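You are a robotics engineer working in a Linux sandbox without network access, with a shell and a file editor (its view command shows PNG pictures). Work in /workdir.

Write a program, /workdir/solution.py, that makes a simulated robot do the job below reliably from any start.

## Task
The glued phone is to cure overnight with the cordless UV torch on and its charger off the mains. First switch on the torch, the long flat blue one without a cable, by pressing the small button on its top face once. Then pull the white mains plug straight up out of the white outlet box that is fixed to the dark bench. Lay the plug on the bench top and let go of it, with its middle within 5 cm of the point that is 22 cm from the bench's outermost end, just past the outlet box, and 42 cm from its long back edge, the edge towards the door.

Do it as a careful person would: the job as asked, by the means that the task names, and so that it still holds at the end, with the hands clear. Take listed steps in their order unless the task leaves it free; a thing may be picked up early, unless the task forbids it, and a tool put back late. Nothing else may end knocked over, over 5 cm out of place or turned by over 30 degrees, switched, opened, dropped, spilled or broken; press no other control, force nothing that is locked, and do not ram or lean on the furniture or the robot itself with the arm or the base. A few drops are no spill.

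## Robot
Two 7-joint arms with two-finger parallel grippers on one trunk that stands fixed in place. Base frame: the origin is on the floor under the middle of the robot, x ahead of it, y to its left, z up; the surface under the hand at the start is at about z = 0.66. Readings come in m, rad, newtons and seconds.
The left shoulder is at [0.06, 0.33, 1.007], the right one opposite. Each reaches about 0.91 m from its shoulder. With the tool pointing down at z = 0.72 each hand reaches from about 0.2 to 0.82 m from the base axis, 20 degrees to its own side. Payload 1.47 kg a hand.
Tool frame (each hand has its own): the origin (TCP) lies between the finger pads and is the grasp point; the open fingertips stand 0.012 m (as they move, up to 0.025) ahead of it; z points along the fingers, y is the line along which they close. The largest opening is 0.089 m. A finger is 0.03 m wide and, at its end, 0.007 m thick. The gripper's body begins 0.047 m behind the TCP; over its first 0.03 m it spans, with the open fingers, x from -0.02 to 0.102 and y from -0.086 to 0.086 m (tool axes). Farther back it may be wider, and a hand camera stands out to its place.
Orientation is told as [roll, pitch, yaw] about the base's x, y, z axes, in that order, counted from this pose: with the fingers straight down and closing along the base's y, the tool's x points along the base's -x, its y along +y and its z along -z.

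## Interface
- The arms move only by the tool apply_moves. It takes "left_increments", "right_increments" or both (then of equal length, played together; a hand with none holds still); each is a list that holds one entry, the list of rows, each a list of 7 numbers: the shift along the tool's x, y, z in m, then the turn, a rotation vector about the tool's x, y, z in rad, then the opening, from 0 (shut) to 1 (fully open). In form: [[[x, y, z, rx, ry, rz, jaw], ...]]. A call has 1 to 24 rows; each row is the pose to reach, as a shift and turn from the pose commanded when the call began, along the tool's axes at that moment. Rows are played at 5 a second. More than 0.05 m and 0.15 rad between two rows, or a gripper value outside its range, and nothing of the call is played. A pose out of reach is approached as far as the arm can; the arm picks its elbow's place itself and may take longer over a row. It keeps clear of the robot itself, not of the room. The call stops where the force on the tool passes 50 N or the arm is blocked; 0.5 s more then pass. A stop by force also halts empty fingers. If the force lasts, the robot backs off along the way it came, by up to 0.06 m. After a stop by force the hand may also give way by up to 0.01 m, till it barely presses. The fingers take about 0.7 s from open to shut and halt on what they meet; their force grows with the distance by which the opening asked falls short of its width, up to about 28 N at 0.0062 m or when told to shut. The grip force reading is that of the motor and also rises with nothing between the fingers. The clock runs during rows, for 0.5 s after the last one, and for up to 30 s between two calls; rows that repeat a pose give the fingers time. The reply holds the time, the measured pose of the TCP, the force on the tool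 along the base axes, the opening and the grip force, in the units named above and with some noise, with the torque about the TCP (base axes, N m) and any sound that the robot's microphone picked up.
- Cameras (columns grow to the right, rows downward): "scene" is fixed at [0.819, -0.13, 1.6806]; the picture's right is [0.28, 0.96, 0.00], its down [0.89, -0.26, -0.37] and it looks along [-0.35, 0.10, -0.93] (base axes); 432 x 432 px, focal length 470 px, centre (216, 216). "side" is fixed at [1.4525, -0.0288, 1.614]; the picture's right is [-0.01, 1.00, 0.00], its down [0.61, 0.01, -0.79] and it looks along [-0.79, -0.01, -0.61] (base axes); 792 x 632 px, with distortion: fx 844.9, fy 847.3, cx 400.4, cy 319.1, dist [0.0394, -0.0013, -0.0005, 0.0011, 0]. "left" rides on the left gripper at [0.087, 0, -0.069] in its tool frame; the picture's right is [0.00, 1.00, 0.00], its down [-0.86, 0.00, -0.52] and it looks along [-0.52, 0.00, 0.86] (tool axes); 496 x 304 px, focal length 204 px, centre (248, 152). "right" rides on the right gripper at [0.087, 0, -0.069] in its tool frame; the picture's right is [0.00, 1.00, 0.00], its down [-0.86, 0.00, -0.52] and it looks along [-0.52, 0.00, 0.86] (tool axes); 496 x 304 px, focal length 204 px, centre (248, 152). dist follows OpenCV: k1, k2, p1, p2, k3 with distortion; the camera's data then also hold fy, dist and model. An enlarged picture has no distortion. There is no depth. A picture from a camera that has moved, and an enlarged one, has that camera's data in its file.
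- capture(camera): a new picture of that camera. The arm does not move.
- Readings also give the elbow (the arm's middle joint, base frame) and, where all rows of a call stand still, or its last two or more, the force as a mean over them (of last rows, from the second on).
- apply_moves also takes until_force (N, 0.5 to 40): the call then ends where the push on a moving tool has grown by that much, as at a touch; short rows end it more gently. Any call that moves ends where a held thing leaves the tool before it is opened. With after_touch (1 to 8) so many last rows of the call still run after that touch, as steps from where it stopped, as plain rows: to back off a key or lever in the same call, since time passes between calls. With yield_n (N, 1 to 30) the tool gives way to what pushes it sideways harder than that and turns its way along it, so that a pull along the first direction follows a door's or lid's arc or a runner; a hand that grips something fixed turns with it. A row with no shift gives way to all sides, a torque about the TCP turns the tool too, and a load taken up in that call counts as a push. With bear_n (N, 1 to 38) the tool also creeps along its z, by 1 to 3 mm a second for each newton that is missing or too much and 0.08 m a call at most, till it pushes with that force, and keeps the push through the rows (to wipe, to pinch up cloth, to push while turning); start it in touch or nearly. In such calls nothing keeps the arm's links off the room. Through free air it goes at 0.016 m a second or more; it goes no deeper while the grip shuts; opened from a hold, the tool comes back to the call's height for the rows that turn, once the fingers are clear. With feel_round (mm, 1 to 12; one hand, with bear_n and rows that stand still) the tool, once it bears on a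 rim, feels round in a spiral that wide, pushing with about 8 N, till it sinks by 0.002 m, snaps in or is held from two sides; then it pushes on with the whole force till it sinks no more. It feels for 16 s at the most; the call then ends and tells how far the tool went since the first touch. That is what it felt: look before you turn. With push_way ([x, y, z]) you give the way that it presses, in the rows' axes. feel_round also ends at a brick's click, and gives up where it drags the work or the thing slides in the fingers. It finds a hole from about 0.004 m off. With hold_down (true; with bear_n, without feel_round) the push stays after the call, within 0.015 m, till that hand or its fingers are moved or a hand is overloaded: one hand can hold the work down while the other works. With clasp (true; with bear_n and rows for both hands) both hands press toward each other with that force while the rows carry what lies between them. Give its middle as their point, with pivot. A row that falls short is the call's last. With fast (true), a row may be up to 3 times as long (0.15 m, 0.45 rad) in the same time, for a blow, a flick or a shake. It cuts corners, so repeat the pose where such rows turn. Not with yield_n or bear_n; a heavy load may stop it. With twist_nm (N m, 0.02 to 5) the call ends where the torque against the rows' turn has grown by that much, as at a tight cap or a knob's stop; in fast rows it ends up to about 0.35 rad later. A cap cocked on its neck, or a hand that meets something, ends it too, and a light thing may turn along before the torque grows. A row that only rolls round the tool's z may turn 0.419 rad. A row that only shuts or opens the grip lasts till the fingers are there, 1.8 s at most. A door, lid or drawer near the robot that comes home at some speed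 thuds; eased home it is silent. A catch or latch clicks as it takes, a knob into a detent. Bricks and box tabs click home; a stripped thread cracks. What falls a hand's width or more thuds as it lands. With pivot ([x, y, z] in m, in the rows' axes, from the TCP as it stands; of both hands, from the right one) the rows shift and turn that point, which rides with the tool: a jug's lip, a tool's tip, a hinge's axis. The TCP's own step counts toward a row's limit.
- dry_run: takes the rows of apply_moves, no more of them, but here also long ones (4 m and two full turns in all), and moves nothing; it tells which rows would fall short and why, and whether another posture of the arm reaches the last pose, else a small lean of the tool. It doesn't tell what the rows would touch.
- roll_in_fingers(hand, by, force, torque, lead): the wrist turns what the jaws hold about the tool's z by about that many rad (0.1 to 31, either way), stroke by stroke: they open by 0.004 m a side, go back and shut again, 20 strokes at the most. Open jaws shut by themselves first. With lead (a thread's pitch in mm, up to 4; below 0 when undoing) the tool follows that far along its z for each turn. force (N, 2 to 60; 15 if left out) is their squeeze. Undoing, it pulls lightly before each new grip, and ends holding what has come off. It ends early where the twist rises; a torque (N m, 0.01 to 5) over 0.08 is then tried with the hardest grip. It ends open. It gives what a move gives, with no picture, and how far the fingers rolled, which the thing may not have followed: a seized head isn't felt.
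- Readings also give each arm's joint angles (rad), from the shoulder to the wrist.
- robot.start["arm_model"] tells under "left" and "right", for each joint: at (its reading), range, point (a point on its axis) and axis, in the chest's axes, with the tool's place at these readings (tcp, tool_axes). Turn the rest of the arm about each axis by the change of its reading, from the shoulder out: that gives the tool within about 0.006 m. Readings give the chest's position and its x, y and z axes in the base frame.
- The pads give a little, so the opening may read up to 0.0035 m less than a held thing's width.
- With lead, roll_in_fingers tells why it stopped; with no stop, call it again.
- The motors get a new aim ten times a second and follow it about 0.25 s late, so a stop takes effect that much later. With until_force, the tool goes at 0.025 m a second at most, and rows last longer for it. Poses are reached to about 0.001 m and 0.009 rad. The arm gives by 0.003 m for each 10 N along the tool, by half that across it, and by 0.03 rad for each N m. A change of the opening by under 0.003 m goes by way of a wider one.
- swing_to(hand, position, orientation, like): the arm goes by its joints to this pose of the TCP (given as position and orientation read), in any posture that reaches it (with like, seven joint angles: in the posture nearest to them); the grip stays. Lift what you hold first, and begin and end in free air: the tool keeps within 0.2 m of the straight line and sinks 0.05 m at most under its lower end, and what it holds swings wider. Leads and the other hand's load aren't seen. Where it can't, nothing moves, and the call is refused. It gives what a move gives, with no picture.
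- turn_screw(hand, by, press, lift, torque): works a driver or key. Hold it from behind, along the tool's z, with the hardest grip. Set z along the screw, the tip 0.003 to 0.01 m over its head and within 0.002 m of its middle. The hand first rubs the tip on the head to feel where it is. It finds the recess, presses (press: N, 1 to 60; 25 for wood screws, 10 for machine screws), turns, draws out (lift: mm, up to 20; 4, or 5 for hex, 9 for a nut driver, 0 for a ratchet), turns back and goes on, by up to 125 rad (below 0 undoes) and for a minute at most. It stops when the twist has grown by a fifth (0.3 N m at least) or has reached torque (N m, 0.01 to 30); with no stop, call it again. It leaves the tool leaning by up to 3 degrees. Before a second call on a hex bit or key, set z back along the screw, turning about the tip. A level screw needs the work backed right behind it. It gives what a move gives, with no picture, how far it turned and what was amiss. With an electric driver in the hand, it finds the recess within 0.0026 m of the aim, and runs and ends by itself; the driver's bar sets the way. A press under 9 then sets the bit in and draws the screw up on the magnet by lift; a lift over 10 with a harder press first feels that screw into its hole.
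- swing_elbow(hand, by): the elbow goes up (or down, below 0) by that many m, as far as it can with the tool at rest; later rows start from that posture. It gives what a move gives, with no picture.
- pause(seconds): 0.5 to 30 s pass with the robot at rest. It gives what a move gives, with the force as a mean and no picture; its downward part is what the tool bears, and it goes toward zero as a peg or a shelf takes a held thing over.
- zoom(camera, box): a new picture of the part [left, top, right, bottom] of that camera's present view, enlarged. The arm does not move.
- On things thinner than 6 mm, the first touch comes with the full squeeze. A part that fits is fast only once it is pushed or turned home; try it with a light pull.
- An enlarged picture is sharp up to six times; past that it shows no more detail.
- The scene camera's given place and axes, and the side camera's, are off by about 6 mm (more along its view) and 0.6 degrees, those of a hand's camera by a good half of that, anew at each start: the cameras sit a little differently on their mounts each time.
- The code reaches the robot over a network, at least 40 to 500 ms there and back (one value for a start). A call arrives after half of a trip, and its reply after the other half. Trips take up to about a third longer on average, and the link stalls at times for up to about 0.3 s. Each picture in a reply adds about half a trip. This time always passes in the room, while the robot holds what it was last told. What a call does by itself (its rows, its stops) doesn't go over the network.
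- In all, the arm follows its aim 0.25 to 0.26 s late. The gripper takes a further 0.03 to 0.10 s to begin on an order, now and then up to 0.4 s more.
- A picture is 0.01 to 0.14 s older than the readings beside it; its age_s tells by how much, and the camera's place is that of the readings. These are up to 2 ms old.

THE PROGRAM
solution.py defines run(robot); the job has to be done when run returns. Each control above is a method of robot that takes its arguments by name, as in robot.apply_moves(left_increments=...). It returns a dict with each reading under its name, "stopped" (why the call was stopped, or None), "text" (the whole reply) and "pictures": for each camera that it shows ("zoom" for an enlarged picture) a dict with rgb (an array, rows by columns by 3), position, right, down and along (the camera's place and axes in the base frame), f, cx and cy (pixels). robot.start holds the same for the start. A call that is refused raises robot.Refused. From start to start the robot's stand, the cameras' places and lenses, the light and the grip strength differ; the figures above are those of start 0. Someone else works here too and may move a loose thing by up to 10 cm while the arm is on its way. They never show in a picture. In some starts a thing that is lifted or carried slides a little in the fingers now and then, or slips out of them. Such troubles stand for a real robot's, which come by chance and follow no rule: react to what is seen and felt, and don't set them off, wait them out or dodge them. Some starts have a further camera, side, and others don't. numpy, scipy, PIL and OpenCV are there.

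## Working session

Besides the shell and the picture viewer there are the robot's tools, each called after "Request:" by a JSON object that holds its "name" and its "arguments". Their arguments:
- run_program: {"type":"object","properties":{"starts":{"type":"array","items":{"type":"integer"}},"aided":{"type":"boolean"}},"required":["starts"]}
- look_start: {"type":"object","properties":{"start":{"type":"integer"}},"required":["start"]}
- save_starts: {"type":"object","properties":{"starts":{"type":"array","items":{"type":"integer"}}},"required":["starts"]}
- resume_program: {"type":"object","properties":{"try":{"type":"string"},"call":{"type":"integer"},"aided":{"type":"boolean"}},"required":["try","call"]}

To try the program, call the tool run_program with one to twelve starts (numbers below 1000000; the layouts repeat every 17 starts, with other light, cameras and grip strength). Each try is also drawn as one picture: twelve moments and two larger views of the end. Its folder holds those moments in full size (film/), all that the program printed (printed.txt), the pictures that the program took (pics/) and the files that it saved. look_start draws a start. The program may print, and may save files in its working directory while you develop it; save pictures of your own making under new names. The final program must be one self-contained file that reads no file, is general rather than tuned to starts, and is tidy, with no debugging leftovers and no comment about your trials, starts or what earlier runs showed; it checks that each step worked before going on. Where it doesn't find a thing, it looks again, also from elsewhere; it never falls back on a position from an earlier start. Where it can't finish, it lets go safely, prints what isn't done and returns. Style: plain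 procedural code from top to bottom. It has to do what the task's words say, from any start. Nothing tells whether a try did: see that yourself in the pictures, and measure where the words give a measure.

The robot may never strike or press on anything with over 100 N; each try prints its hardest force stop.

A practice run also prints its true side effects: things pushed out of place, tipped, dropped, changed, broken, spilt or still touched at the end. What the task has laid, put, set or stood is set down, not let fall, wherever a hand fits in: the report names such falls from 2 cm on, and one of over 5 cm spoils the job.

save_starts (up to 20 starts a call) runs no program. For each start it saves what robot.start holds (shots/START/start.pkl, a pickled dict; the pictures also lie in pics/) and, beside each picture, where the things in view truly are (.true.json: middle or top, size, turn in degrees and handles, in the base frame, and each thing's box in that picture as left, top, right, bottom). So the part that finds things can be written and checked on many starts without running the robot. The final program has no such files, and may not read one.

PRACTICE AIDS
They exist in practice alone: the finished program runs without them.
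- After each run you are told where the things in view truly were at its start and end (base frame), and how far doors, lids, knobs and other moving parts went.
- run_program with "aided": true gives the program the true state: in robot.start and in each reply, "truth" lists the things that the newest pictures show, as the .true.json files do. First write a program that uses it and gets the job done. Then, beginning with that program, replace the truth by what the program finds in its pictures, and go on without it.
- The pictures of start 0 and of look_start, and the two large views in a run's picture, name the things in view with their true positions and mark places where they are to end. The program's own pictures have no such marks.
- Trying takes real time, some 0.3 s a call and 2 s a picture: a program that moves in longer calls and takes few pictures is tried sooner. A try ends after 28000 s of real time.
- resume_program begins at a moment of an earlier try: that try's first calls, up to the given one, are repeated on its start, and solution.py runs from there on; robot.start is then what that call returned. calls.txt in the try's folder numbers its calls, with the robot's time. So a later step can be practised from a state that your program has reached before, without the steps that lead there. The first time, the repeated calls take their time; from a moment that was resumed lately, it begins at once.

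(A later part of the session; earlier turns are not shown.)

Request:
{"name": "save_starts", "arguments": {"starts": [70101,70102,70103,70104,70105,70106,70107,70108,70109,70110,70111,70112,70113,70114,70115,70116,70117,70118,70119,70120]}}

```text
shots/70101: start.pkl, pics/000_scene.true.json, pics/000_right.true.json, pics/000_left.true.json, pics/000_side.true.json
shots/70102: start.pkl, pics/000_scene.true.json, pics/000_right.true.json, pics/000_left.true.json, pics/000_side.true.json
shots/70103: start.pkl, pics/000_scene.true.json, pics/000_right.true.json, pics/000_left.true.json, pics/000_side.true.json
shots/70104: start.pkl, pics/000_scene.true.json, pics/000_right.true.json, pics/000_left.true.json, pics/000_side.true.json
shots/70105: start.pkl, pics/000_scene.true.json, pics/000_right.true.json, pics/000_left.true.json, pics/000_side.true.json
shots/70106: start.pkl, pics/000_scene.true.json, pics/000_right.true.json, pics/000_left.true.json, pics/000_side.true.json
shots/70107: start.pkl, pics/000_scene.true.json, pics/000_right.true.json, pics/000_left.true.json, pics/000_side.true.json
shots/70108: start.pkl, pics/000_scene.true.json, pics/000_right.true.json, pics/000_left.true.json, pics/000_side.true.json
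shots/70109: start.pkl, pics/000_scene.true.json, pics/000_right.true.json, pics/000_left.true.json, pics/000_side.true.json
shots/70110: start.pkl, pics/000_scene.true.json, pics/000_right.true.json, pics/000_left.true.json, pics/000_side.true.json
shots/70111: start.pkl, pics/000_scene.true.json, pics/000_right.true.json, pics/000_left.true.json, pics/000_side.true.json
shots/70112: start.pkl, pics/000_scene.true.json, pics/000_right.true.json, pics/000_left.true.json, pics/000_side.true.json
shots/70113: start.pkl, pics/000_scene.true.json, pics/000_right.true.json, pics/000_left.true.json, pics/000_side.true.json
shots/70114: start.pkl, pics/000_scene.true.json, pics/000_right.true.json, pics/000_left.true.json, pics/000_side.true.json
shots/70115: start.pkl, pics/000_scene.true.json, pics/000_right.true.json, pics/000_left.true.json, pics/000_side.true.json
shots/70116: start.pkl, pics/000_scene.true.json, pics/000_right.true.json, pics/000_left.true.json, pics/000_side.true.json
shots/70117: start.pkl, pics/000_scene.true.json, pics/000_right.true.json, pics/000_left.true.json, pics/000_side.true.json
shots/70118: start.pkl, pics/000_scene.true.json, pics/000_right.true.json, pics/000_left.true.json, pics/000_side.true.json
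shots/70119: start.pkl, pics/000_scene.true.json, pics/000_right.true.json, pics/000_left.true.json, pics/000_side.true.json
shots/70120: start.pkl, pics/000_scene.true.json, pics/000_right.true.json, pics/000_left.true.json, pics/000_side.true.json
```

Request:
{"name": "save_starts", "arguments": {"starts": [70121,70122,70123,70124,70125,70126,70127,70128,70129,70130,70131,70132,70133,70134,70135,70136,70137,70138,70139,70140]}}

```text
shots/70121: start.pkl, pics/000_scene.true.json, pics/000_right.true.json, pics/000_left.true.json, pics/000_side.true.json
shots/70122: start.pkl, pics/000_scene.true.json, pics/000_right.true.json, pics/000_left.true.json, pics/000_side.true.json
shots/70123: start.pkl, pics/000_scene.true.json, pics/000_right.true.json, pics/000_left.true.json, pics/000_side.true.json
shots/70124: start.pkl, pics/000_scene.true.json, pics/000_right.true.json, pics/000_left.true.json, pics/000_side.true.json
shots/70125: start.pkl, pics/000_scene.true.json, pics/000_right.true.json, pics/000_left.true.json, pics/000_side.true.json
shots/70126: start.pkl, pics/000_scene.true.json, pics/000_right.true.json, pics/000_left.true.json, pics/000_side.true.json
shots/70127: start.pkl, pics/000_scene.true.json, pics/000_right.true.json, pics/000_left.true.json, pics/000_side.true.json
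shots/70128: start.pkl, pics/000_scene.true.json, pics/000_right.true.json, pics/000_left.true.json, pics/000_side.true.json
shots/70129: start.pkl, pics/000_scene.true.json, pics/000_right.true.json, pics/000_left.true.json, pics/000_side.true.json
shots/70130: start.pkl, pics/000_scene.true.json, pics/000_right.true.json, pics/000_left.true.json, pics/000_side.true.json
shots/70131: start.pkl, pics/000_scene.true.json, pics/000_right.true.json, pics/000_left.true.json, pics/000_side.true.json
shots/70132: start.pkl, pics/000_scene.true.json, pics/000_right.true.json, pics/000_left.true.json, pics/000_side.true.json
shots/70133: start.pkl, pics/000_scene.true.json, pics/000_right.true.json, pics/000_left.true.json, pics/000_side.true.json
shots/70134: start.pkl, pics/000_scene.true.json, pics/000_right.true.json, pics/000_left.true.json, pics/000_side.true.json
shots/70135: start.pkl, pics/000_scene.true.json, pics/000_right.true.json, pics/000_left.true.json, pics/000_side.true.json
shots/70136: start.pkl, pics/000_scene.true.json, pics/000_right.true.json, pics/000_left.true.json, pics/000_side.true.json
shots/70137: start.pkl, pics/000_scene.true.json, pics/000_right.true.json, pics/000_left.true.json, pics/000_side.true.json
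shots/70138: start.pkl, pics/000_scene.true.json, pics/000_right.true.json, pics/000_left.true.json, pics/000_side.true.json
shots/70139: start.pkl, pics/000_scene.true.json, pics/000_right.true.json, pics/000_left.true.json, pics/000_side.true.json
shots/70140: start.pkl, pics/000_scene.true.json, pics/000_right.true.json, pics/000_left.true.json, pics/000_side.true.json
```

```bash
cd /workdir; cat > t28.py <<'E'
import glob,numpy as np,sys,re,cv2
from PIL import Image
from scipy import ndimage
seen={}
for f in sorted(glob.glob('runs/*/pics/000_left.png')+glob.glob('shots/*/pics/000_left.png')):
    s=int(re.search(r'(?:start|shots/)(\d+)',f).group(1))
    seen.setdefault(s,f)
rows=[]
for s,f in sorted(seen.items()):
    r=[s]
    for cam in ('left','right'):
        try: im=np.array(Image.open(f.replace('left',cam)).convert('RGB')).astype(float)+1
        except: continue
        ok=(im.max(2)<245)&(im.min(2)>30); g=im.mean(2)
        hf=g-ndimage.gaussian_filter(g,1); lf=ndimage.gaussian_filter(g,1)-ndimage.gaussian_filter(g,3)
        r+= [np.median(im[ok][:,0]/im[ok][:,1]),np.median(im[ok][:,2]/im[ok][:,1]),np.percentile(g,90),np.percentile(abs(hf),99)/np.percentile(abs(lf),99),np.percentile(abs(hf),30)]
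    if len(r)==11: rows.append(r)
rows=np.array(rows); np.set_printoptions(suppress=True,precision=2,linewidth=150)
print(len(rows),'  r/g b/g bright sharp grain'); print(np.percentile(rows[:,1:],[0,5,50,95,100],axis=0))
med=np.median(rows,0); sd=(np.percentile(rows,75,axis=0)-np.percentile(rows,25,axis=0))/1.35+3e-3
z=(abs(rows-med)/sd)[:,1:]
for i in np.argsort(-z.max(1))[:24]: print(rows[i],z[i].argmax(),z[i].max().round(1))
E
python t28.py
```

```text
205   r/g b/g bright sharp grain
[[  0.9    0.82 148.67   0.45   0.38   0.81   0.84 134.     0.41   0.3 ]
 [  0.93   0.93 162.67   0.51   0.42   0.94   0.91 155.     0.5    0.33]
 [  0.98   0.97 183.     0.81   0.49   0.98   0.95 181.     0.74   0.4 ]
 [  1.03   1.01 206.6    1.33   0.61   1.03   0.98 207.6    1.2    0.47]
 [  1.27   1.04 233.     2.18   0.68   1.06   1.03 221.67   1.97   0.54]]
[70070.       1.27     0.82   225.33     0.96     0.59     1.06     0.9    162.       1.18     0.44] 0 10.9
[4101.      0.97    0.99  202.      0.73    0.51    0.81    1.03  201.67    0.74    0.45] 5 6.9
[  1.     1.02   0.95 177.33   2.18   0.65   1.     0.93 197.67   1.97   0.54] 8 5.7
[70121.       0.98     0.96   168.67     0.88     0.46     0.99     0.84   195.33     0.69     0.43] 6 4.6
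[  9.     0.95   0.98 233.     0.76   0.61   0.99   0.94 186.33   1.17   0.45] 2 3.8
[70110.       0.94     1.02   172.33     0.65     0.46     0.9      1.01   192.       0.66     0.41] 5 3.4
[212.     0.98   1.   170.33   0.53   0.43   0.99   0.98 134.     0.71   0.36] 7 3.4
[70016.       0.95     0.98   176.67     0.72     0.44     0.95     0.95   136.       1.21     0.36] 7 3.3
[70034.       0.97     0.96   198.33     0.68     0.48     0.9      0.98   195.       1.08     0.43] 5 3.2
[70023.       0.96     0.96   224.       0.95     0.56     0.94     0.96   197.67     1.13     0.46] 2 3.1
[9656.      1.06    0.92  188.      0.5     0.43    0.98    0.94  172.67    0.73    0.34] 0 3.1
[307.     0.9    1.02 187.33   0.76   0.46   0.99   0.95 205.67   0.89   0.46] 0 3.0
[70008.       0.97     0.97   165.33     0.54     0.41     1.06     0.93   176.67     0.54     0.34] 5 2.9
[201.     0.98   0.98 193.     1.34   0.67   0.97   0.95 140.33   0.68   0.37] 7 2.9
[70050.       0.97     0.98   209.33     0.75     0.53     0.98     0.95   221.67     1.09     0.54] 7 2.9
[208.     1.01   0.98 164.     0.98   0.5    1.06   0.91 180.33   0.72   0.42] 5 2.9
[70089.       0.96     0.98   194.       1.09     0.61     1.       0.95   141.       0.5      0.3 ] 7 2.9
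[70137.       0.97     0.98   212.67     0.57     0.45     0.91     0.98   189.       0.65     0.4 ] 5 2.8
[70030.       0.91     1.02   167.       0.96     0.56     0.98     0.98   155.       0.68     0.38] 0 2.7
[70098.       1.       0.95   202.       1.36     0.68     0.97     0.95   177.67     0.66     0.37] 4 2.7
[111.     1.     0.96 190.33   0.78   0.51   1.02   0.91 218.67   0.68   0.45] 7 2.7
[306.     1.     0.96 199.67   0.66   0.51   1.02   0.89 167.     0.86   0.42] 6 2.7
[70047.       0.95     1.04   149.       0.97     0.52     0.98     0.98   177.67     0.74     0.39] 1 2.7
[70126.       0.97     0.98   179.       0.73     0.47     0.96     0.95   144.33     0.69     0.36] 7 2.7
```

Request:
{"name": "run_program", "arguments": {"starts": [70070,70121,70110,70016,70034,70023,70008,70050,70089,70137,70030,70047]}}

```text
start 70070: the program ran to its end; ended at 221 s after 124 calls; force stops 0; side effects: none; picture: runs/054_start70070/film.png
truly, at the start (base frame, m): uv torch button middle [0.47, 0.173, 0.786], slid to -0.0 (shut 0.0, open 0.002); charger plug middle [0.705, -0.2, 0.802], turned -90.0 degrees; steel spudger middle [0.448, 0.091, 0.804], turned 121.0 degrees; gold usb plug middle [0.426, 0.083, 0.78], turned -85.0 degrees; glue tube middle [0.342, 0.088, 0.775], turned -93.0 degrees; round opening pick middle [0.395, 0.2, 0.77], turned -90.0 degrees; cream usb plug middle [0.428, 0.061, 0.78], turned -85.0 degrees; black usb-c plug middle [0.361, 0.112, 0.763], turned -86.0 degrees; red backing film middle [0.415, 0.21, 0.77], turned -90.0 degrees; blue bit holder middle [0.396, 0.111, 0.763], turned -71.0 degrees; cable tag middle [0.345, 0.105, 0.762], turned -90.0 degrees; dirty usb cable middle [0.404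, 0.233, 0.771]; brown usb-c plug middle [0.445, 0.182, 0.769], turned -76.0 degrees; white usb plug middle [0.43, 0.042, 0.78], turned -85.0 degrees; green screwdriver middle [0.447, 0.106, 0.765], turned -83.0 degrees; uv curing torch middle [0.485, 0.16, 0.776], turned -79.0 degrees
truly, at the end (base frame, m): uv torch button middle [0.47, 0.173, 0.786], slid to -0.0 (shut 0.0, open 0.002); charger plug middle [0.637, -0.084, 0.781], turned -20.0 degrees; charger cord middle [0.563, -0.058, 0.774]; white usb-a plug middle [0.649, 0.038, 0.764], turned -117.0 degrees; dead board middle [0.73, -0.07, 0.761], turned -84.0 degrees; cleaning rag middle [0.598, 0.074, 0.764]; donor board middle [0.73, 0.0, 0.761], turned -87.0 degrees; wire offcut middle [0.543, 0.076, 0.762], turned -90.0 degrees; usb charger middle [0.481, 0.068, 0.781], turned -85.0 degrees; white usb plug middle [0.43, 0.042, 0.78], turned -85.0 degrees; steel spudger middle [0.448, 0.091, 0.804], turned 121.0 degrees; wire offcut middle [0.561, 0.112, 0.762], turned -90.0 degrees; wire offcut middle [0.594, 0.125, 0.764], turned -153.0 degrees; cream usb plug middle [0.428, 0.061, 0.78], turned -85.0 degrees; pull tab middle [0.553, 0.141, 0.767], turned -90.0 degrees; gold usb plug middle [0.426, 0.083, 0.78], turned -85.0 degrees
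truly, parts that move: uv torch button slides from 0 (shut) to 2 (open) mm: -0 at the start, -0 to 1.5 on the way, -0 at the end
Done: the torch is on, and the plug lies at its place on the bench.

start 70121: the program ran to its end; ended at 214 s after 117 calls; force stops 0; side effects: none; picture: runs/054_start70121/film.png
truly, at the start (base frame, m): uv torch button middle [0.47, 0.173, 0.786], slid to -0.0 (shut 0.0, open 0.002); charger plug middle [0.705, -0.2, 0.802], turned -90.0 degrees; steel spudger middle [0.448, 0.091, 0.804], turned 121.0 degrees; gold usb plug middle [0.426, 0.083, 0.78], turned -85.0 degrees; glue tube middle [0.342, 0.088, 0.775], turned -93.0 degrees; cream usb plug middle [0.428, 0.061, 0.78], turned -85.0 degrees; round opening pick middle [0.395, 0.2, 0.77], turned -90.0 degrees; black usb-c plug middle [0.361, 0.112, 0.763], turned -86.0 degrees; blue bit holder middle [0.396, 0.111, 0.763], turned -71.0 degrees; cable tag middle [0.345, 0.105, 0.762], turned -90.0 degrees; white usb plug middle [0.43, 0.042, 0.78], turned -85.0 degrees; red backing film middle [0.415, 0.21, 0.77], turned -90.0 degrees; green screwdriver middle [0.447, 0.106, 0.765], turned -83.0 degrees; brown usb-c plug middle [0.445, 0.182, 0.769], turned -76.0 degrees; uv curing torch middle [0.485, 0.16, 0.776], turned -79.0 degrees; dirty usb cable middle [0.404, 0.233, 0.771]
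truly, at the end (base frame, m): uv torch button middle [0.47, 0.173, 0.786], slid to -0.0 (shut 0.0, open 0.002); charger plug middle [0.642, -0.092, 0.781], turned -22.0 degrees; charger cord middle [0.565, -0.06, 0.774]; dead board middle [0.73, -0.07, 0.761], turned -84.0 degrees; white usb-a plug middle [0.649, 0.038, 0.764], turned -117.0 degrees; donor board middle [0.73, 0.0, 0.761], turned -87.0 degrees; cleaning rag middle [0.598, 0.074, 0.764]; wire offcut middle [0.543, 0.076, 0.762], turned -90.0 degrees; usb charger middle [0.481, 0.068, 0.781], turned -85.0 degrees; white usb plug middle [0.43, 0.042, 0.78], turned -85.0 degrees; wire offcut middle [0.561, 0.112, 0.762], turned -90.0 degrees; steel spudger middle [0.448, 0.091, 0.804], turned 121.0 degrees; wire offcut middle [0.594, 0.125, 0.764], turned -153.0 degrees; cream usb plug middle [0.428, 0.061, 0.78], turned -85.0 degrees; pull tab middle [0.553, 0.141, 0.767], turned -90.0 degrees; rubber foot middle [0.432, 0.072, 0.763], turned -90.0 degrees
truly, parts that move: uv torch button slides from 0 (shut) to 2 (open) mm: -0 at the start, -0 to 1.5 on the way, -0 at the end
Done: the torch is on, and the plug lies at its place on the bench.

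start 70110: the program ran to its end; ended at 200 s after 116 calls; force stops 0; side effects: none; picture: runs/054_start70110/film.png
truly, at the start (base frame, m): uv torch button middle [0.47, 0.173, 0.786], slid to -0.0 (shut 0.0, open 0.002); charger plug middle [0.705, -0.2, 0.802], turned -90.0 degrees; steel spudger middle [0.448, 0.091, 0.804], turned 121.0 degrees; uv curing torch middle [0.485, 0.16, 0.776], turned -79.0 degrees; gold usb plug middle [0.426, 0.083, 0.78], turned -85.0 degrees; brown usb-c plug middle [0.445, 0.182, 0.769], turned -76.0 degrees; red backing film middle [0.415, 0.21, 0.77], turned -90.0 degrees; cream usb plug middle [0.428, 0.061, 0.78], turned -85.0 degrees; usb charger middle [0.481, 0.068, 0.781], turned -85.0 degrees; round opening pick middle [0.395, 0.2, 0.77], turned -90.0 degrees; rubber band middle [0.554, 0.189, 0.791], turned -101.0 degrees; green screwdriver middle [0.447, 0.106, 0.765], turned -83.0 degrees; smartphone middle [0.556, 0.205, 0.791], turned -99.0 degrees; dirty usb cable middle [0.404, 0.233, 0.771]; blue bit holder middle [0.396, 0.111, 0.763], turned -71.0 degrees; white usb plug middle [0.43, 0.042, 0.78], turned -85.0 degrees
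truly, at the end (base frame, m): uv torch button middle [0.47, 0.173, 0.786], slid to -0.0 (shut 0.0, open 0.002); charger plug middle [0.636, -0.091, 0.781], turned -22.0 degrees; charger cord middle [0.562, -0.06, 0.774]; white usb-a plug middle [0.649, 0.038, 0.764], turned -117.0 degrees; dead board middle [0.73, -0.07, 0.761], turned -84.0 degrees; cleaning rag middle [0.598, 0.074, 0.764]; donor board middle [0.73, 0.0, 0.761], turned -87.0 degrees; wire offcut middle [0.543, 0.076, 0.762], turned -90.0 degrees; usb charger middle [0.481, 0.068, 0.781], turned -85.0 degrees; white usb plug middle [0.43, 0.042, 0.78], turned -85.0 degrees; steel spudger middle [0.448, 0.091, 0.804], turned 121.0 degrees; wire offcut middle [0.561, 0.112, 0.762], turned -90.0 degrees; wire offcut middle [0.594, 0.125, 0.764], turned -153.0 degrees; cream usb plug middle [0.428, 0.061, 0.78], turned -85.0 degrees; rubber foot middle [0.432, 0.072, 0.763], turned -90.0 degrees; gold usb plug middle [0.426, 0.083, 0.78], turned -85.0 degrees
truly, parts that move: uv torch button slides from 0 (shut) to 2 (open) mm: -0 at the start, -0 to 1.5 on the way, -0 at the end
Done: the torch is on, and the plug lies at its place on the bench.

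start 70016: the program ran to its end; ended at 213 s after 124 calls; force stops 0; side effects: none; picture: runs/054_start70016/film.png
truly, at the start (base frame, m): uv torch button middle [0.47, 0.123, 0.786], slid to -0.0 (shut 0.0, open 0.002); charger plug middle [0.705, -0.25, 0.802], turned -90.0 degrees; charger cord middle [0.596, -0.117, 0.78]; steel spudger middle [0.448, 0.041, 0.804], turned 121.0 degrees; gold usb plug middle [0.426, 0.033, 0.78], turned -85.0 degrees; cream usb plug middle [0.428, 0.011, 0.78], turned -85.0 degrees; glue tube middle [0.342, 0.038, 0.775], turned -93.0 degrees; round opening pick middle [0.395, 0.15, 0.77], turned -90.0 degrees; red backing film middle [0.415, 0.16, 0.77], turned -90.0 degrees; blue bit holder middle [0.396, 0.061, 0.763], turned -71.0 degrees; uv curing torch middle [0.485, 0.11, 0.776], turned -79.0 degrees; white usb plug middle [0.43, -0.008, 0.78], turned -85.0 degrees; black usb-c plug middle [0.361, 0.062, 0.763], turned -86.0 degrees; brown usb-c plug middle [0.445, 0.132, 0.769], turned -76.0 degrees; green screwdriver middle [0.447, 0.056, 0.765], turned -83.0 degrees; cable tag middle [0.345, 0.055, 0.762], turned -90.0 degrees
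truly, at the end (base frame, m): uv torch button middle [0.47, 0.123, 0.786], slid to -0.0 (shut 0.0, open 0.002); charger plug middle [0.636, -0.142, 0.781], turned -22.0 degrees; charger cord middle [0.562, -0.11, 0.774]; white usb-a plug middle [0.649, -0.012, 0.764], turned -117.0 degrees; dead board middle [0.73, -0.12, 0.761], turned -84.0 degrees; cleaning rag middle [0.598, 0.024, 0.764]; donor board middle [0.73, -0.05, 0.761], turned -87.0 degrees; wire offcut middle [0.543, 0.026, 0.762], turned -90.0 degrees; usb charger middle [0.481, 0.018, 0.781], turned -85.0 degrees; white usb plug middle [0.43, -0.008, 0.78], turned -85.0 degrees; steel spudger middle [0.448, 0.041, 0.804], turned 121.0 degrees; wire offcut middle [0.561, 0.062, 0.762], turned -90.0 degrees; wire offcut middle [0.594, 0.075, 0.764], turned -153.0 degrees; cream usb plug middle [0.428, 0.011, 0.78], turned -85.0 degrees; rubber foot middle [0.432, 0.022, 0.763], turned -90.0 degrees; gold usb plug middle [0.426, 0.033, 0.78], turned -85.0 degrees
truly, parts that move: uv torch button slides from 0 (shut) to 2 (open) mm: -0 at the start, -0 to 1.5 on the way, -0 at the end; tweezer leaf turns from 0 (shut) to 10 (open) degrees: -0 at the start, -0 to -0 on the way, -0 at the end
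Done: the torch is on, and the plug lies at its place on the bench.

start 70034: the program ran to its end; ended at 216 s after 127 calls; force stops 0; side effects: none; picture: runs/054_start70034/film.png
truly, at the start (base frame, m): uv torch button middle [0.47, 0.173, 0.786], slid to -0.0 (shut 0.0, open 0.002); charger plug middle [0.705, -0.2, 0.802], turned -90.0 degrees; steel spudger middle [0.448, 0.091, 0.804], turned 121.0 degrees; uv curing torch middle [0.485, 0.16, 0.776], turned -79.0 degrees; red backing film middle [0.415, 0.21, 0.77], turned -90.0 degrees; brown usb-c plug middle [0.445, 0.182, 0.769], turned -76.0 degrees; round opening pick middle [0.395, 0.2, 0.77], turned -90.0 degrees; dirty usb cable middle [0.404, 0.233, 0.771]; gold usb plug middle [0.426, 0.083, 0.78], turned -85.0 degrees; rubber band middle [0.554, 0.189, 0.791], turned -101.0 degrees; smartphone middle [0.556, 0.205, 0.791], turned -99.0 degrees; cream usb plug middle [0.428, 0.061, 0.78], turned -85.0 degrees; usb charger middle [0.481, 0.068, 0.781], turned -85.0 degrees; green screwdriver middle [0.447, 0.106, 0.765], turned -83.0 degrees; blue bit holder middle [0.396, 0.111, 0.763], turned -71.0 degrees; rubber block middle [0.548, 0.228, 0.778], turned -100.0 degrees
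truly, at the end (base frame, m): uv torch button middle [0.469, 0.173, 0.786], slid to -0.0 (shut 0.0, open 0.002); charger plug middle [0.635, -0.092, 0.781], turned -22.0 degrees; charger cord middle [0.561, -0.06, 0.774]; white usb-a plug middle [0.649, 0.038, 0.764], turned -117.0 degrees; dead board middle [0.73, -0.07, 0.761], turned -84.0 degrees; cleaning rag middle [0.598, 0.074, 0.764]; donor board middle [0.73, 0.0, 0.761], turned -87.0 degrees; wire offcut middle [0.543, 0.076, 0.762], turned -90.0 degrees; usb charger middle [0.481, 0.068, 0.781], turned -85.0 degrees; white usb plug middle [0.43, 0.042, 0.78], turned -85.0 degrees; wire offcut middle [0.561, 0.112, 0.762], turned -90.0 degrees; steel spudger middle [0.448, 0.091, 0.804], turned 121.0 degrees; wire offcut middle [0.594, 0.125, 0.764], turned -153.0 degrees; cream usb plug middle [0.428, 0.061, 0.78], turned -85.0 degrees; rubber foot middle [0.432, 0.072, 0.763], turned -90.0 degrees; gold usb plug middle [0.426, 0.083, 0.78], turned -85.0 degrees
truly, parts that move: uv torch button slides from 0 (shut) to 2 (open) mm: -0 at the start, -0 to 1.5 on the way, -0 at the end
Done: the torch is on, and the plug lies at its place on the bench.

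start 70023: the program ran to its end; ended at 225 s after 126 calls; force stops 0; side effects: none; picture: runs/054_start70023/film.png
truly, at the start (base frame, m): uv torch button middle [0.52, 0.173, 0.786], slid to -0.0 (shut 0.0, open 0.002); charger plug middle [0.755, -0.2, 0.802], turned -90.0 degrees; steel spudger middle [0.498, 0.091, 0.804], turned 121.0 degrees; glue tube middle [0.392, 0.088, 0.775], turned -93.0 degrees; glue cap middle [0.334, 0.091, 0.767], turned -93.0 degrees; black usb-c plug middle [0.411, 0.112, 0.763], turned -86.0 degrees; gold usb plug middle [0.476, 0.083, 0.78], turned -85.0 degrees; round opening pick middle [0.445, 0.2, 0.77], turned -90.0 degrees; blue bit holder middle [0.446, 0.111, 0.763], turned -71.0 degrees; cream usb plug middle [0.478, 0.061, 0.78], turned -85.0 degrees; gold usb-c plug middle [0.388, 0.053, 0.763], turned -96.0 degrees; red backing film middle [0.465, 0.21, 0.77], turned -90.0 degrees; white usb plug middle [0.48, 0.042, 0.78], turned -85.0 degrees; green screwdriver middle [0.497, 0.106, 0.765], turned -83.0 degrees; dirty usb cable middle [0.454, 0.233, 0.771]; charging port board middle [0.392, 0.032, 0.76], turned -90.0 degrees
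truly, at the end (base frame, m): uv torch button middle [0.52, 0.173, 0.786], slid to -0.0 (shut 0.0, open 0.002); charger plug middle [0.676, -0.09, 0.781], turned -20.0 degrees; charger cord middle [0.608, -0.06, 0.773]; white usb-a plug middle [0.699, 0.038, 0.764], turned -117.0 degrees; dead board middle [0.78, -0.07, 0.761], turned -84.0 degrees; cleaning rag middle [0.648, 0.074, 0.764]; wire offcut middle [0.593, 0.076, 0.762], turned -90.0 degrees; usb charger middle [0.531, 0.068, 0.781], turned -85.0 degrees; donor board middle [0.78, 0.0, 0.761], turned -87.0 degrees; white usb plug middle [0.48, 0.042, 0.78], turned -85.0 degrees; steel spudger middle [0.498, 0.091, 0.804], turned 121.0 degrees; cream usb plug middle [0.478, 0.061, 0.78], turned -85.0 degrees; wire offcut middle [0.611, 0.112, 0.762], turned -90.0 degrees; wire offcut middle [0.644, 0.125, 0.764], turned -153.0 degrees; gold usb plug middle [0.476, 0.083, 0.78], turned -85.0 degrees; rubber foot middle [0.482, 0.072, 0.763], turned -90.0 degrees
truly, parts that move: uv torch button slides from 0 (shut) to 2 (open) mm: -0 at the start, -0 to 1.5 on the way, -0 at the end; tweezer leaf turns from 0 (shut) to 10 (open) degrees: -0 at the start, -0 to -0 on the way, -0 at the end
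Done: the torch is on, and the plug lies at its place on the bench.

start 70008: the program ran to its end; ended at 193 s after 107 calls; force stops 0; side effects: none; picture: runs/054_start70008/film.png
truly, at the start (base frame, m): uv torch button middle [0.47, 0.173, 0.786], slid to -0.0 (shut 0.0, open 0.002); charger plug middle [0.705, -0.2, 0.802], turned -90.0 degrees; steel spudger middle [0.448, 0.091, 0.804], turned 121.0 degrees; uv curing torch middle [0.485, 0.16, 0.776], turned -79.0 degrees; gold usb plug middle [0.426, 0.083, 0.78], turned -85.0 degrees; brown usb-c plug middle [0.445, 0.182, 0.769], turned -76.0 degrees; red backing film middle [0.415, 0.21, 0.77], turned -90.0 degrees; cream usb plug middle [0.428, 0.061, 0.78], turned -85.0 degrees; rubber band middle [0.554, 0.189, 0.791], turned -101.0 degrees; round opening pick middle [0.395, 0.2, 0.77], turned -90.0 degrees; usb charger middle [0.481, 0.068, 0.781], turned -85.0 degrees; green screwdriver middle [0.447, 0.106, 0.765], turned -83.0 degrees; smartphone middle [0.556, 0.205, 0.791], turned -99.0 degrees; dirty usb cable middle [0.404, 0.233, 0.771]; white usb plug middle [0.43, 0.042, 0.78], turned -85.0 degrees; blue bit holder middle [0.396, 0.111, 0.763], turned -71.0 degrees
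truly, at the end (base frame, m): uv torch button middle [0.47, 0.173, 0.786], slid to -0.0 (shut 0.0, open 0.002); charger plug middle [0.637, -0.088, 0.781], turned -22.0 degrees; charger cord middle [0.562, -0.059, 0.773]; white usb-a plug middle [0.649, 0.038, 0.764], turned -117.0 degrees; dead board middle [0.73, -0.07, 0.761], turned -84.0 degrees; cleaning rag middle [0.598, 0.074, 0.764]; donor board middle [0.73, 0.0, 0.761], turned -87.0 degrees; wire offcut middle [0.543, 0.076, 0.762], turned -90.0 degrees; usb charger middle [0.481, 0.068, 0.781], turned -85.0 degrees; white usb plug middle [0.43, 0.042, 0.78], turned -85.0 degrees; steel spudger middle [0.448, 0.091, 0.804], turned 121.0 degrees; wire offcut middle [0.561, 0.112, 0.762], turned -90.0 degrees; wire offcut middle [0.594, 0.125, 0.764], turned -153.0 degrees; cream usb plug middle [0.428, 0.061, 0.78], turned -85.0 degrees; pull tab middle [0.553, 0.141, 0.767], turned -90.0 degrees; rubber foot middle [0.432, 0.072, 0.763], turned -90.0 degrees
truly, parts that move: uv torch button slides from 0 (shut) to 2 (open) mm: -0 at the start, -0 to 1.5 on the way, -0 at the end
Done: the torch is on, and the plug lies at its place on the bench.

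start 70050: the program ran to its end; ended at 201 s after 111 calls; force stops 0; side effects: none; picture: runs/054_start70050/film.png
truly, at the start (base frame, m): uv torch button middle [0.47, 0.123, 0.786], slid to -0.0 (shut 0.0, open 0.002); charger plug middle [0.705, -0.25, 0.802], turned -90.0 degrees; steel spudger middle [0.448, 0.041, 0.804], turned 121.0 degrees; round opening pick middle [0.395, 0.15, 0.77], turned -90.0 degrees; gold usb plug middle [0.426, 0.033, 0.78], turned -85.0 degrees; red backing film middle [0.415, 0.16, 0.77], turned -90.0 degrees; dirty usb cable middle [0.404, 0.183, 0.771]; glue tube middle [0.342, 0.038, 0.775], turned -93.0 degrees; brown usb-c plug middle [0.445, 0.132, 0.769], turned -76.0 degrees; uv curing torch middle [0.485, 0.11, 0.776], turned -79.0 degrees; cream usb plug middle [0.428, 0.011, 0.78], turned -85.0 degrees; black usb-c plug middle [0.361, 0.062, 0.763], turned -86.0 degrees; blue bit holder middle [0.396, 0.061, 0.763], turned -71.0 degrees; cable tag middle [0.345, 0.055, 0.762], turned -90.0 degrees; green screwdriver middle [0.447, 0.056, 0.765], turned -83.0 degrees; white usb plug middle [0.43, -0.008, 0.78], turned -85.0 degrees
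truly, at the end (base frame, m): uv torch button middle [0.47, 0.123, 0.786], slid to -0.0 (shut 0.0, open 0.002); charger plug middle [0.621, -0.143, 0.781], turned -21.0 degrees; charger cord middle [0.555, -0.11, 0.774]; white usb-a plug middle [0.649, -0.012, 0.764], turned -117.0 degrees; dead board middle [0.73, -0.12, 0.761], turned -84.0 degrees; cleaning rag middle [0.598, 0.024, 0.764]; wire offcut middle [0.543, 0.026, 0.762], turned -90.0 degrees; usb charger middle [0.481, 0.018, 0.781], turned -85.0 degrees; donor board middle [0.73, -0.05, 0.761], turned -87.0 degrees; white usb plug middle [0.43, -0.008, 0.78], turned -85.0 degrees; steel spudger middle [0.448, 0.041, 0.804], turned 121.0 degrees; cream usb plug middle [0.428, 0.011, 0.78], turned -85.0 degrees; wire offcut middle [0.561, 0.062, 0.762], turned -90.0 degrees; wire offcut middle [0.594, 0.075, 0.764], turned -153.0 degrees; rubber foot middle [0.432, 0.022, 0.763], turned -90.0 degrees; gold usb plug middle [0.426, 0.033, 0.78], turned -85.0 degrees
truly, parts that move: uv torch button slides from 0 (shut) to 2 (open) mm: -0 at the start, -0 to 1.5 on the way, -0 at the end; tweezer leaf turns from 0 (shut) to 10 (open) degrees: -0 at the start, -0 to -0 on the way, -0 at the end
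Done: the torch is on, and the plug lies at its place on the bench.

start 70089: the program ran to its end; ended at 221 s after 128 calls; force stops 0; side effects: none; picture: runs/054_start70089/film.png
truly, at the start (base frame, m): uv torch button middle [0.47, 0.173, 0.786], slid to -0.0 (shut 0.0, open 0.002); charger plug middle [0.705, -0.2, 0.802], turned -90.0 degrees; steel spudger middle [0.448, 0.091, 0.804], turned 121.0 degrees; gold usb plug middle [0.426, 0.083, 0.78], turned -85.0 degrees; uv curing torch middle [0.485, 0.16, 0.776], turned -79.0 degrees; usb charger middle [0.481, 0.068, 0.781], turned -85.0 degrees; cream usb plug middle [0.428, 0.061, 0.78], turned -85.0 degrees; brown usb-c plug middle [0.445, 0.182, 0.769], turned -76.0 degrees; green screwdriver middle [0.447, 0.106, 0.765], turned -83.0 degrees; white usb plug middle [0.43, 0.042, 0.78], turned -85.0 degrees; rubber band middle [0.554, 0.189, 0.791], turned -101.0 degrees; blue bit holder middle [0.396, 0.111, 0.763], turned -71.0 degrees; red backing film middle [0.415, 0.21, 0.77], turned -90.0 degrees; round opening pick middle [0.395, 0.2, 0.77], turned -90.0 degrees; smartphone middle [0.556, 0.205, 0.791], turned -99.0 degrees; foil scrap middle [0.417, 0.07, 0.761], turned -90.0 degrees
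truly, at the end (base frame, m): uv torch button middle [0.47, 0.172, 0.786], slid to -0.0 (shut 0.0, open 0.002); charger plug middle [0.634, -0.088, 0.781], turned -21.0 degrees; charger cord middle [0.561, -0.059, 0.774]; white usb-a plug middle [0.649, 0.038, 0.764], turned -117.0 degrees; dead board middle [0.73, -0.07, 0.761], turned -84.0 degrees; cleaning rag middle [0.598, 0.074, 0.764]; donor board middle [0.73, 0.0, 0.761], turned -87.0 degrees; wire offcut middle [0.543, 0.076, 0.762], turned -90.0 degrees; usb charger middle [0.481, 0.068, 0.781], turned -85.0 degrees; white usb plug middle [0.43, 0.042, 0.78], turned -85.0 degrees; steel spudger middle [0.448, 0.091, 0.804], turned 121.0 degrees; wire offcut middle [0.561, 0.112, 0.762], turned -90.0 degrees; wire offcut middle [0.594, 0.125, 0.764], turned -153.0 degrees; cream usb plug middle [0.428, 0.061, 0.78], turned -85.0 degrees; rubber foot middle [0.432, 0.072, 0.763], turned -90.0 degrees; pull tab middle [0.553, 0.141, 0.767], turned -90.0 degrees
truly, parts that move: uv torch button slides from 0 (shut) to 2 (open) mm: -0 at the start, -0 to 1.5 on the way, -0 at the end
Done: the torch is on, and the plug lies at its place on the bench.

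start 70137: the program ran to its end; ended at 232 s after 131 calls; force stops 0; side effects: none; picture: runs/054_start70137/film.png
truly, at the start (base frame, m): uv torch button middle [0.47, 0.123, 0.786], slid to -0.0 (shut 0.0, open 0.002); charger plug middle [0.705, -0.25, 0.802], turned -90.0 degrees; steel spudger middle [0.448, 0.041, 0.804], turned 121.0 degrees; gold usb plug middle [0.426, 0.033, 0.78], turned -85.0 degrees; cream usb plug middle [0.428, 0.011, 0.78], turned -85.0 degrees; glue tube middle [0.342, 0.038, 0.775], turned -93.0 degrees; white usb plug middle [0.43, -0.008, 0.78], turned -85.0 degrees; usb charger middle [0.481, 0.018, 0.781], turned -85.0 degrees; blue bit holder middle [0.396, 0.061, 0.763], turned -71.0 degrees; green screwdriver middle [0.447, 0.056, 0.765], turned -83.0 degrees; black usb-c plug middle [0.361, 0.062, 0.763], turned -86.0 degrees; uv curing torch middle [0.485, 0.11, 0.776], turned -79.0 degrees; cable tag middle [0.345, 0.055, 0.762], turned -90.0 degrees; round opening pick middle [0.395, 0.15, 0.77], turned -90.0 degrees; brown usb-c plug middle [0.445, 0.132, 0.769], turned -76.0 degrees; red backing film middle [0.415, 0.16, 0.77], turned -90.0 degrees
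truly, at the end (base frame, m): uv torch button middle [0.47, 0.123, 0.786], slid to -0.0 (shut 0.0, open 0.002); charger plug middle [0.632, -0.143, 0.781], turned -22.0 degrees; charger cord middle [0.56, -0.11, 0.774]; white usb-a plug middle [0.649, -0.012, 0.764], turned -117.0 degrees; dead board middle [0.73, -0.12, 0.761], turned -84.0 degrees; cleaning rag middle [0.598, 0.024, 0.764]; donor board middle [0.73, -0.05, 0.761], turned -87.0 degrees; wire offcut middle [0.543, 0.026, 0.762], turned -90.0 degrees; usb charger middle [0.481, 0.018, 0.781], turned -85.0 degrees; white usb plug middle [0.43, -0.008, 0.78], turned -85.0 degrees; steel spudger middle [0.448, 0.041, 0.804], turned 121.0 degrees; wire offcut middle [0.561, 0.062, 0.762], turned -90.0 degrees; cream usb plug middle [0.428, 0.011, 0.78], turned -85.0 degrees; wire offcut middle [0.594, 0.075, 0.764], turned -153.0 degrees; rubber foot middle [0.432, 0.022, 0.763], turned -90.0 degrees; gold usb plug middle [0.426, 0.033, 0.78], turned -85.0 degrees
truly, parts that move: uv torch button slides from 0 (shut) to 2 (open) mm: -0 at the start, -0 to 1.5 on the way, -0 at the end; tweezer leaf turns from 0 (shut) to 10 (open) degrees: -0 at the start, -0 to -0 on the way, -0 at the end
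Done: the torch is on, and the plug lies at its place on the bench.

start 70030: the program ran to its end; ended at 205 s after 117 calls; force stops 0; side effects: none; picture: runs/054_start70030/film.png
truly, at the start (base frame, m): uv torch button middle [0.47, 0.123, 0.786], slid to -0.0 (shut 0.0, open 0.002); charger plug middle [0.705, -0.25, 0.802], turned -90.0 degrees; steel spudger middle [0.448, 0.041, 0.804], turned 121.0 degrees; uv curing torch middle [0.485, 0.11, 0.776], turned -79.0 degrees; brown usb-c plug middle [0.445, 0.132, 0.769], turned -76.0 degrees; red backing film middle [0.415, 0.16, 0.77], turned -90.0 degrees; round opening pick middle [0.395, 0.15, 0.77], turned -90.0 degrees; rubber band middle [0.554, 0.139, 0.791], turned -101.0 degrees; dirty usb cable middle [0.404, 0.183, 0.771]; smartphone middle [0.556, 0.155, 0.791], turned -99.0 degrees; gold usb plug middle [0.426, 0.033, 0.78], turned -85.0 degrees; green screwdriver middle [0.447, 0.056, 0.765], turned -83.0 degrees; usb charger middle [0.481, 0.018, 0.781], turned -85.0 degrees; cream usb plug middle [0.428, 0.011, 0.78], turned -85.0 degrees; flux tin middle [0.503, 0.254, 0.786], turned -90.0 degrees; blue bit holder middle [0.396, 0.061, 0.763], turned -71.0 degrees
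truly, at the end (base frame, m): uv torch button middle [0.47, 0.122, 0.786], slid to -0.0 (shut 0.0, open 0.002); charger plug middle [0.641, -0.136, 0.781], turned -21.0 degrees; charger cord middle [0.565, -0.108, 0.774]; white usb-a plug middle [0.649, -0.012, 0.764], turned -117.0 degrees; dead board middle [0.73, -0.12, 0.761], turned -84.0 degrees; donor board middle [0.73, -0.05, 0.761], turned -87.0 degrees; cleaning rag middle [0.598, 0.024, 0.764]; wire offcut middle [0.543, 0.026, 0.762], turned -90.0 degrees; usb charger middle [0.481, 0.018, 0.781], turned -85.0 degrees; white usb plug middle [0.43, -0.008, 0.78], turned -85.0 degrees; steel spudger middle [0.448, 0.041, 0.804], turned 121.0 degrees; wire offcut middle [0.561, 0.062, 0.762], turned -90.0 degrees; wire offcut middle [0.594, 0.075, 0.764], turned -153.0 degrees; cream usb plug middle [0.428, 0.011, 0.78], turned -85.0 degrees; pull tab middle [0.553, 0.091, 0.767], turned -90.0 degrees; rubber foot middle [0.432, 0.022, 0.763], turned -90.0 degrees
truly, parts that move: uv torch button slides from 0 (shut) to 2 (open) mm: -0 at the start, -0 to 1.5 on the way, -0 at the end; tweezer leaf turns from 0 (shut) to 10 (open) degrees: -0 at the start, -0 to -0 on the way, -0 at the end
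Done: the torch is on, and the plug lies at its place on the bench.

start 70047: the program ran to its end; ended at 231 s after 126 calls; force stops 0; side effects: none; picture: runs/054_start70047/film.png
truly, at the start (base frame, m): uv torch button middle [0.47, 0.123, 0.786], slid to -0.0 (shut 0.0, open 0.002); charger plug middle [0.705, -0.25, 0.802], turned -90.0 degrees; steel spudger middle [0.448, 0.041, 0.804], turned 121.0 degrees; uv curing torch middle [0.485, 0.11, 0.776], turned -79.0 degrees; red backing film middle [0.415, 0.16, 0.77], turned -90.0 degrees; brown usb-c plug middle [0.445, 0.132, 0.769], turned -76.0 degrees; round opening pick middle [0.395, 0.15, 0.77], turned -90.0 degrees; dirty usb cable middle [0.404, 0.183, 0.771]; rubber band middle [0.554, 0.139, 0.791], turned -101.0 degrees; smartphone middle [0.556, 0.155, 0.791], turned -99.0 degrees; gold usb plug middle [0.426, 0.033, 0.78], turned -85.0 degrees; flux tin middle [0.503, 0.254, 0.786], turned -90.0 degrees; contact eraser middle [0.516, 0.223, 0.773], turned -90.0 degrees; green screwdriver middle [0.447, 0.056, 0.765], turned -83.0 degrees; usb charger middle [0.481, 0.018, 0.781], turned -85.0 degrees; blue bit holder middle [0.396, 0.061, 0.763], turned -71.0 degrees
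truly, at the end (base frame, m): uv torch button middle [0.47, 0.123, 0.786], slid to -0.0 (shut 0.0, open 0.002); charger plug middle [0.626, -0.139, 0.781], turned -19.0 degrees; charger cord middle [0.558, -0.109, 0.774]; white usb-a plug middle [0.649, -0.012, 0.764], turned -117.0 degrees; dead board middle [0.73, -0.12, 0.761], turned -84.0 degrees; cleaning rag middle [0.598, 0.024, 0.764]; wire offcut middle [0.543, 0.026, 0.762], turned -90.0 degrees; donor board middle [0.73, -0.05, 0.761], turned -87.0 degrees; usb charger middle [0.481, 0.018, 0.781], turned -85.0 degrees; white usb plug middle [0.43, -0.008, 0.78], turned -85.0 degrees; steel spudger middle [0.448, 0.041, 0.804], turned 121.0 degrees; wire offcut middle [0.561, 0.062, 0.762], turned -90.0 degrees; cream usb plug middle [0.428, 0.011, 0.78], turned -85.0 degrees; wire offcut middle [0.594, 0.075, 0.764], turned -153.0 degrees; rubber foot middle [0.432, 0.022, 0.763], turned -90.0 degrees; gold usb plug middle [0.426, 0.033, 0.78], turned -85.0 degrees
truly, parts that move: uv torch button slides from 0 (shut) to 2 (open) mm: -0 at the start, -0 to 1.5 on the way, -0 at the end; tweezer leaf turns from 0 (shut) to 10 (open) degrees: -0 at the start, -0 to -0 on the way, -0 at the end
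Done: the torch is on, and the plug lies at its place on the bench.
```

```bash
cd /workdir; python - <<'E'
import numpy as np
R={4101:((.705,-.25),(.633,-.142)),9:((.755,-.2),(.676,-.082)),212:((.705,-.2),(.626,-.099)),
70070:((.705,-.2),(.637,-.084)),70121:((.705,-.2),(.642,-.092)),70110:((.705,-.2),(.636,-.091)),70016:((.705,-.25),(.636,-.142)),70034:((.705,-.2),(.635,-.092)),70023:((.755,-.2),(.676,-.09)),70008:((.705,-.2),(.637,-.088)),70050:((.705,-.25),(.621,-.143)),70089:((.705,-.2),(.634,-.088)),70137:((.705,-.25),(.632,-.143)),70030:((.705,-.25),(.641,-.136)),70047:((.705,-.25),(.626,-.139))}
print({k:round(1000*np.linalg.norm(np.add(a,(-.077,.111))-b)) for k,(a,b) in R.items()})
E
cat runs/054_*/printed.txt | sort | uniq -c; cmp solution.py v11.py
```

```text
{4101: 6, 9: 7, 212: 10, 70070: 10, 70121: 14, 70110: 8, 70016: 9, 70034: 8, 70023: 2, 70008: 9, 70050: 8, 70089: 6, 70137: 6, 70030: 13, 70047: 2}
     12 Done: the torch is on, and the plug lies at its place on the bench.
```

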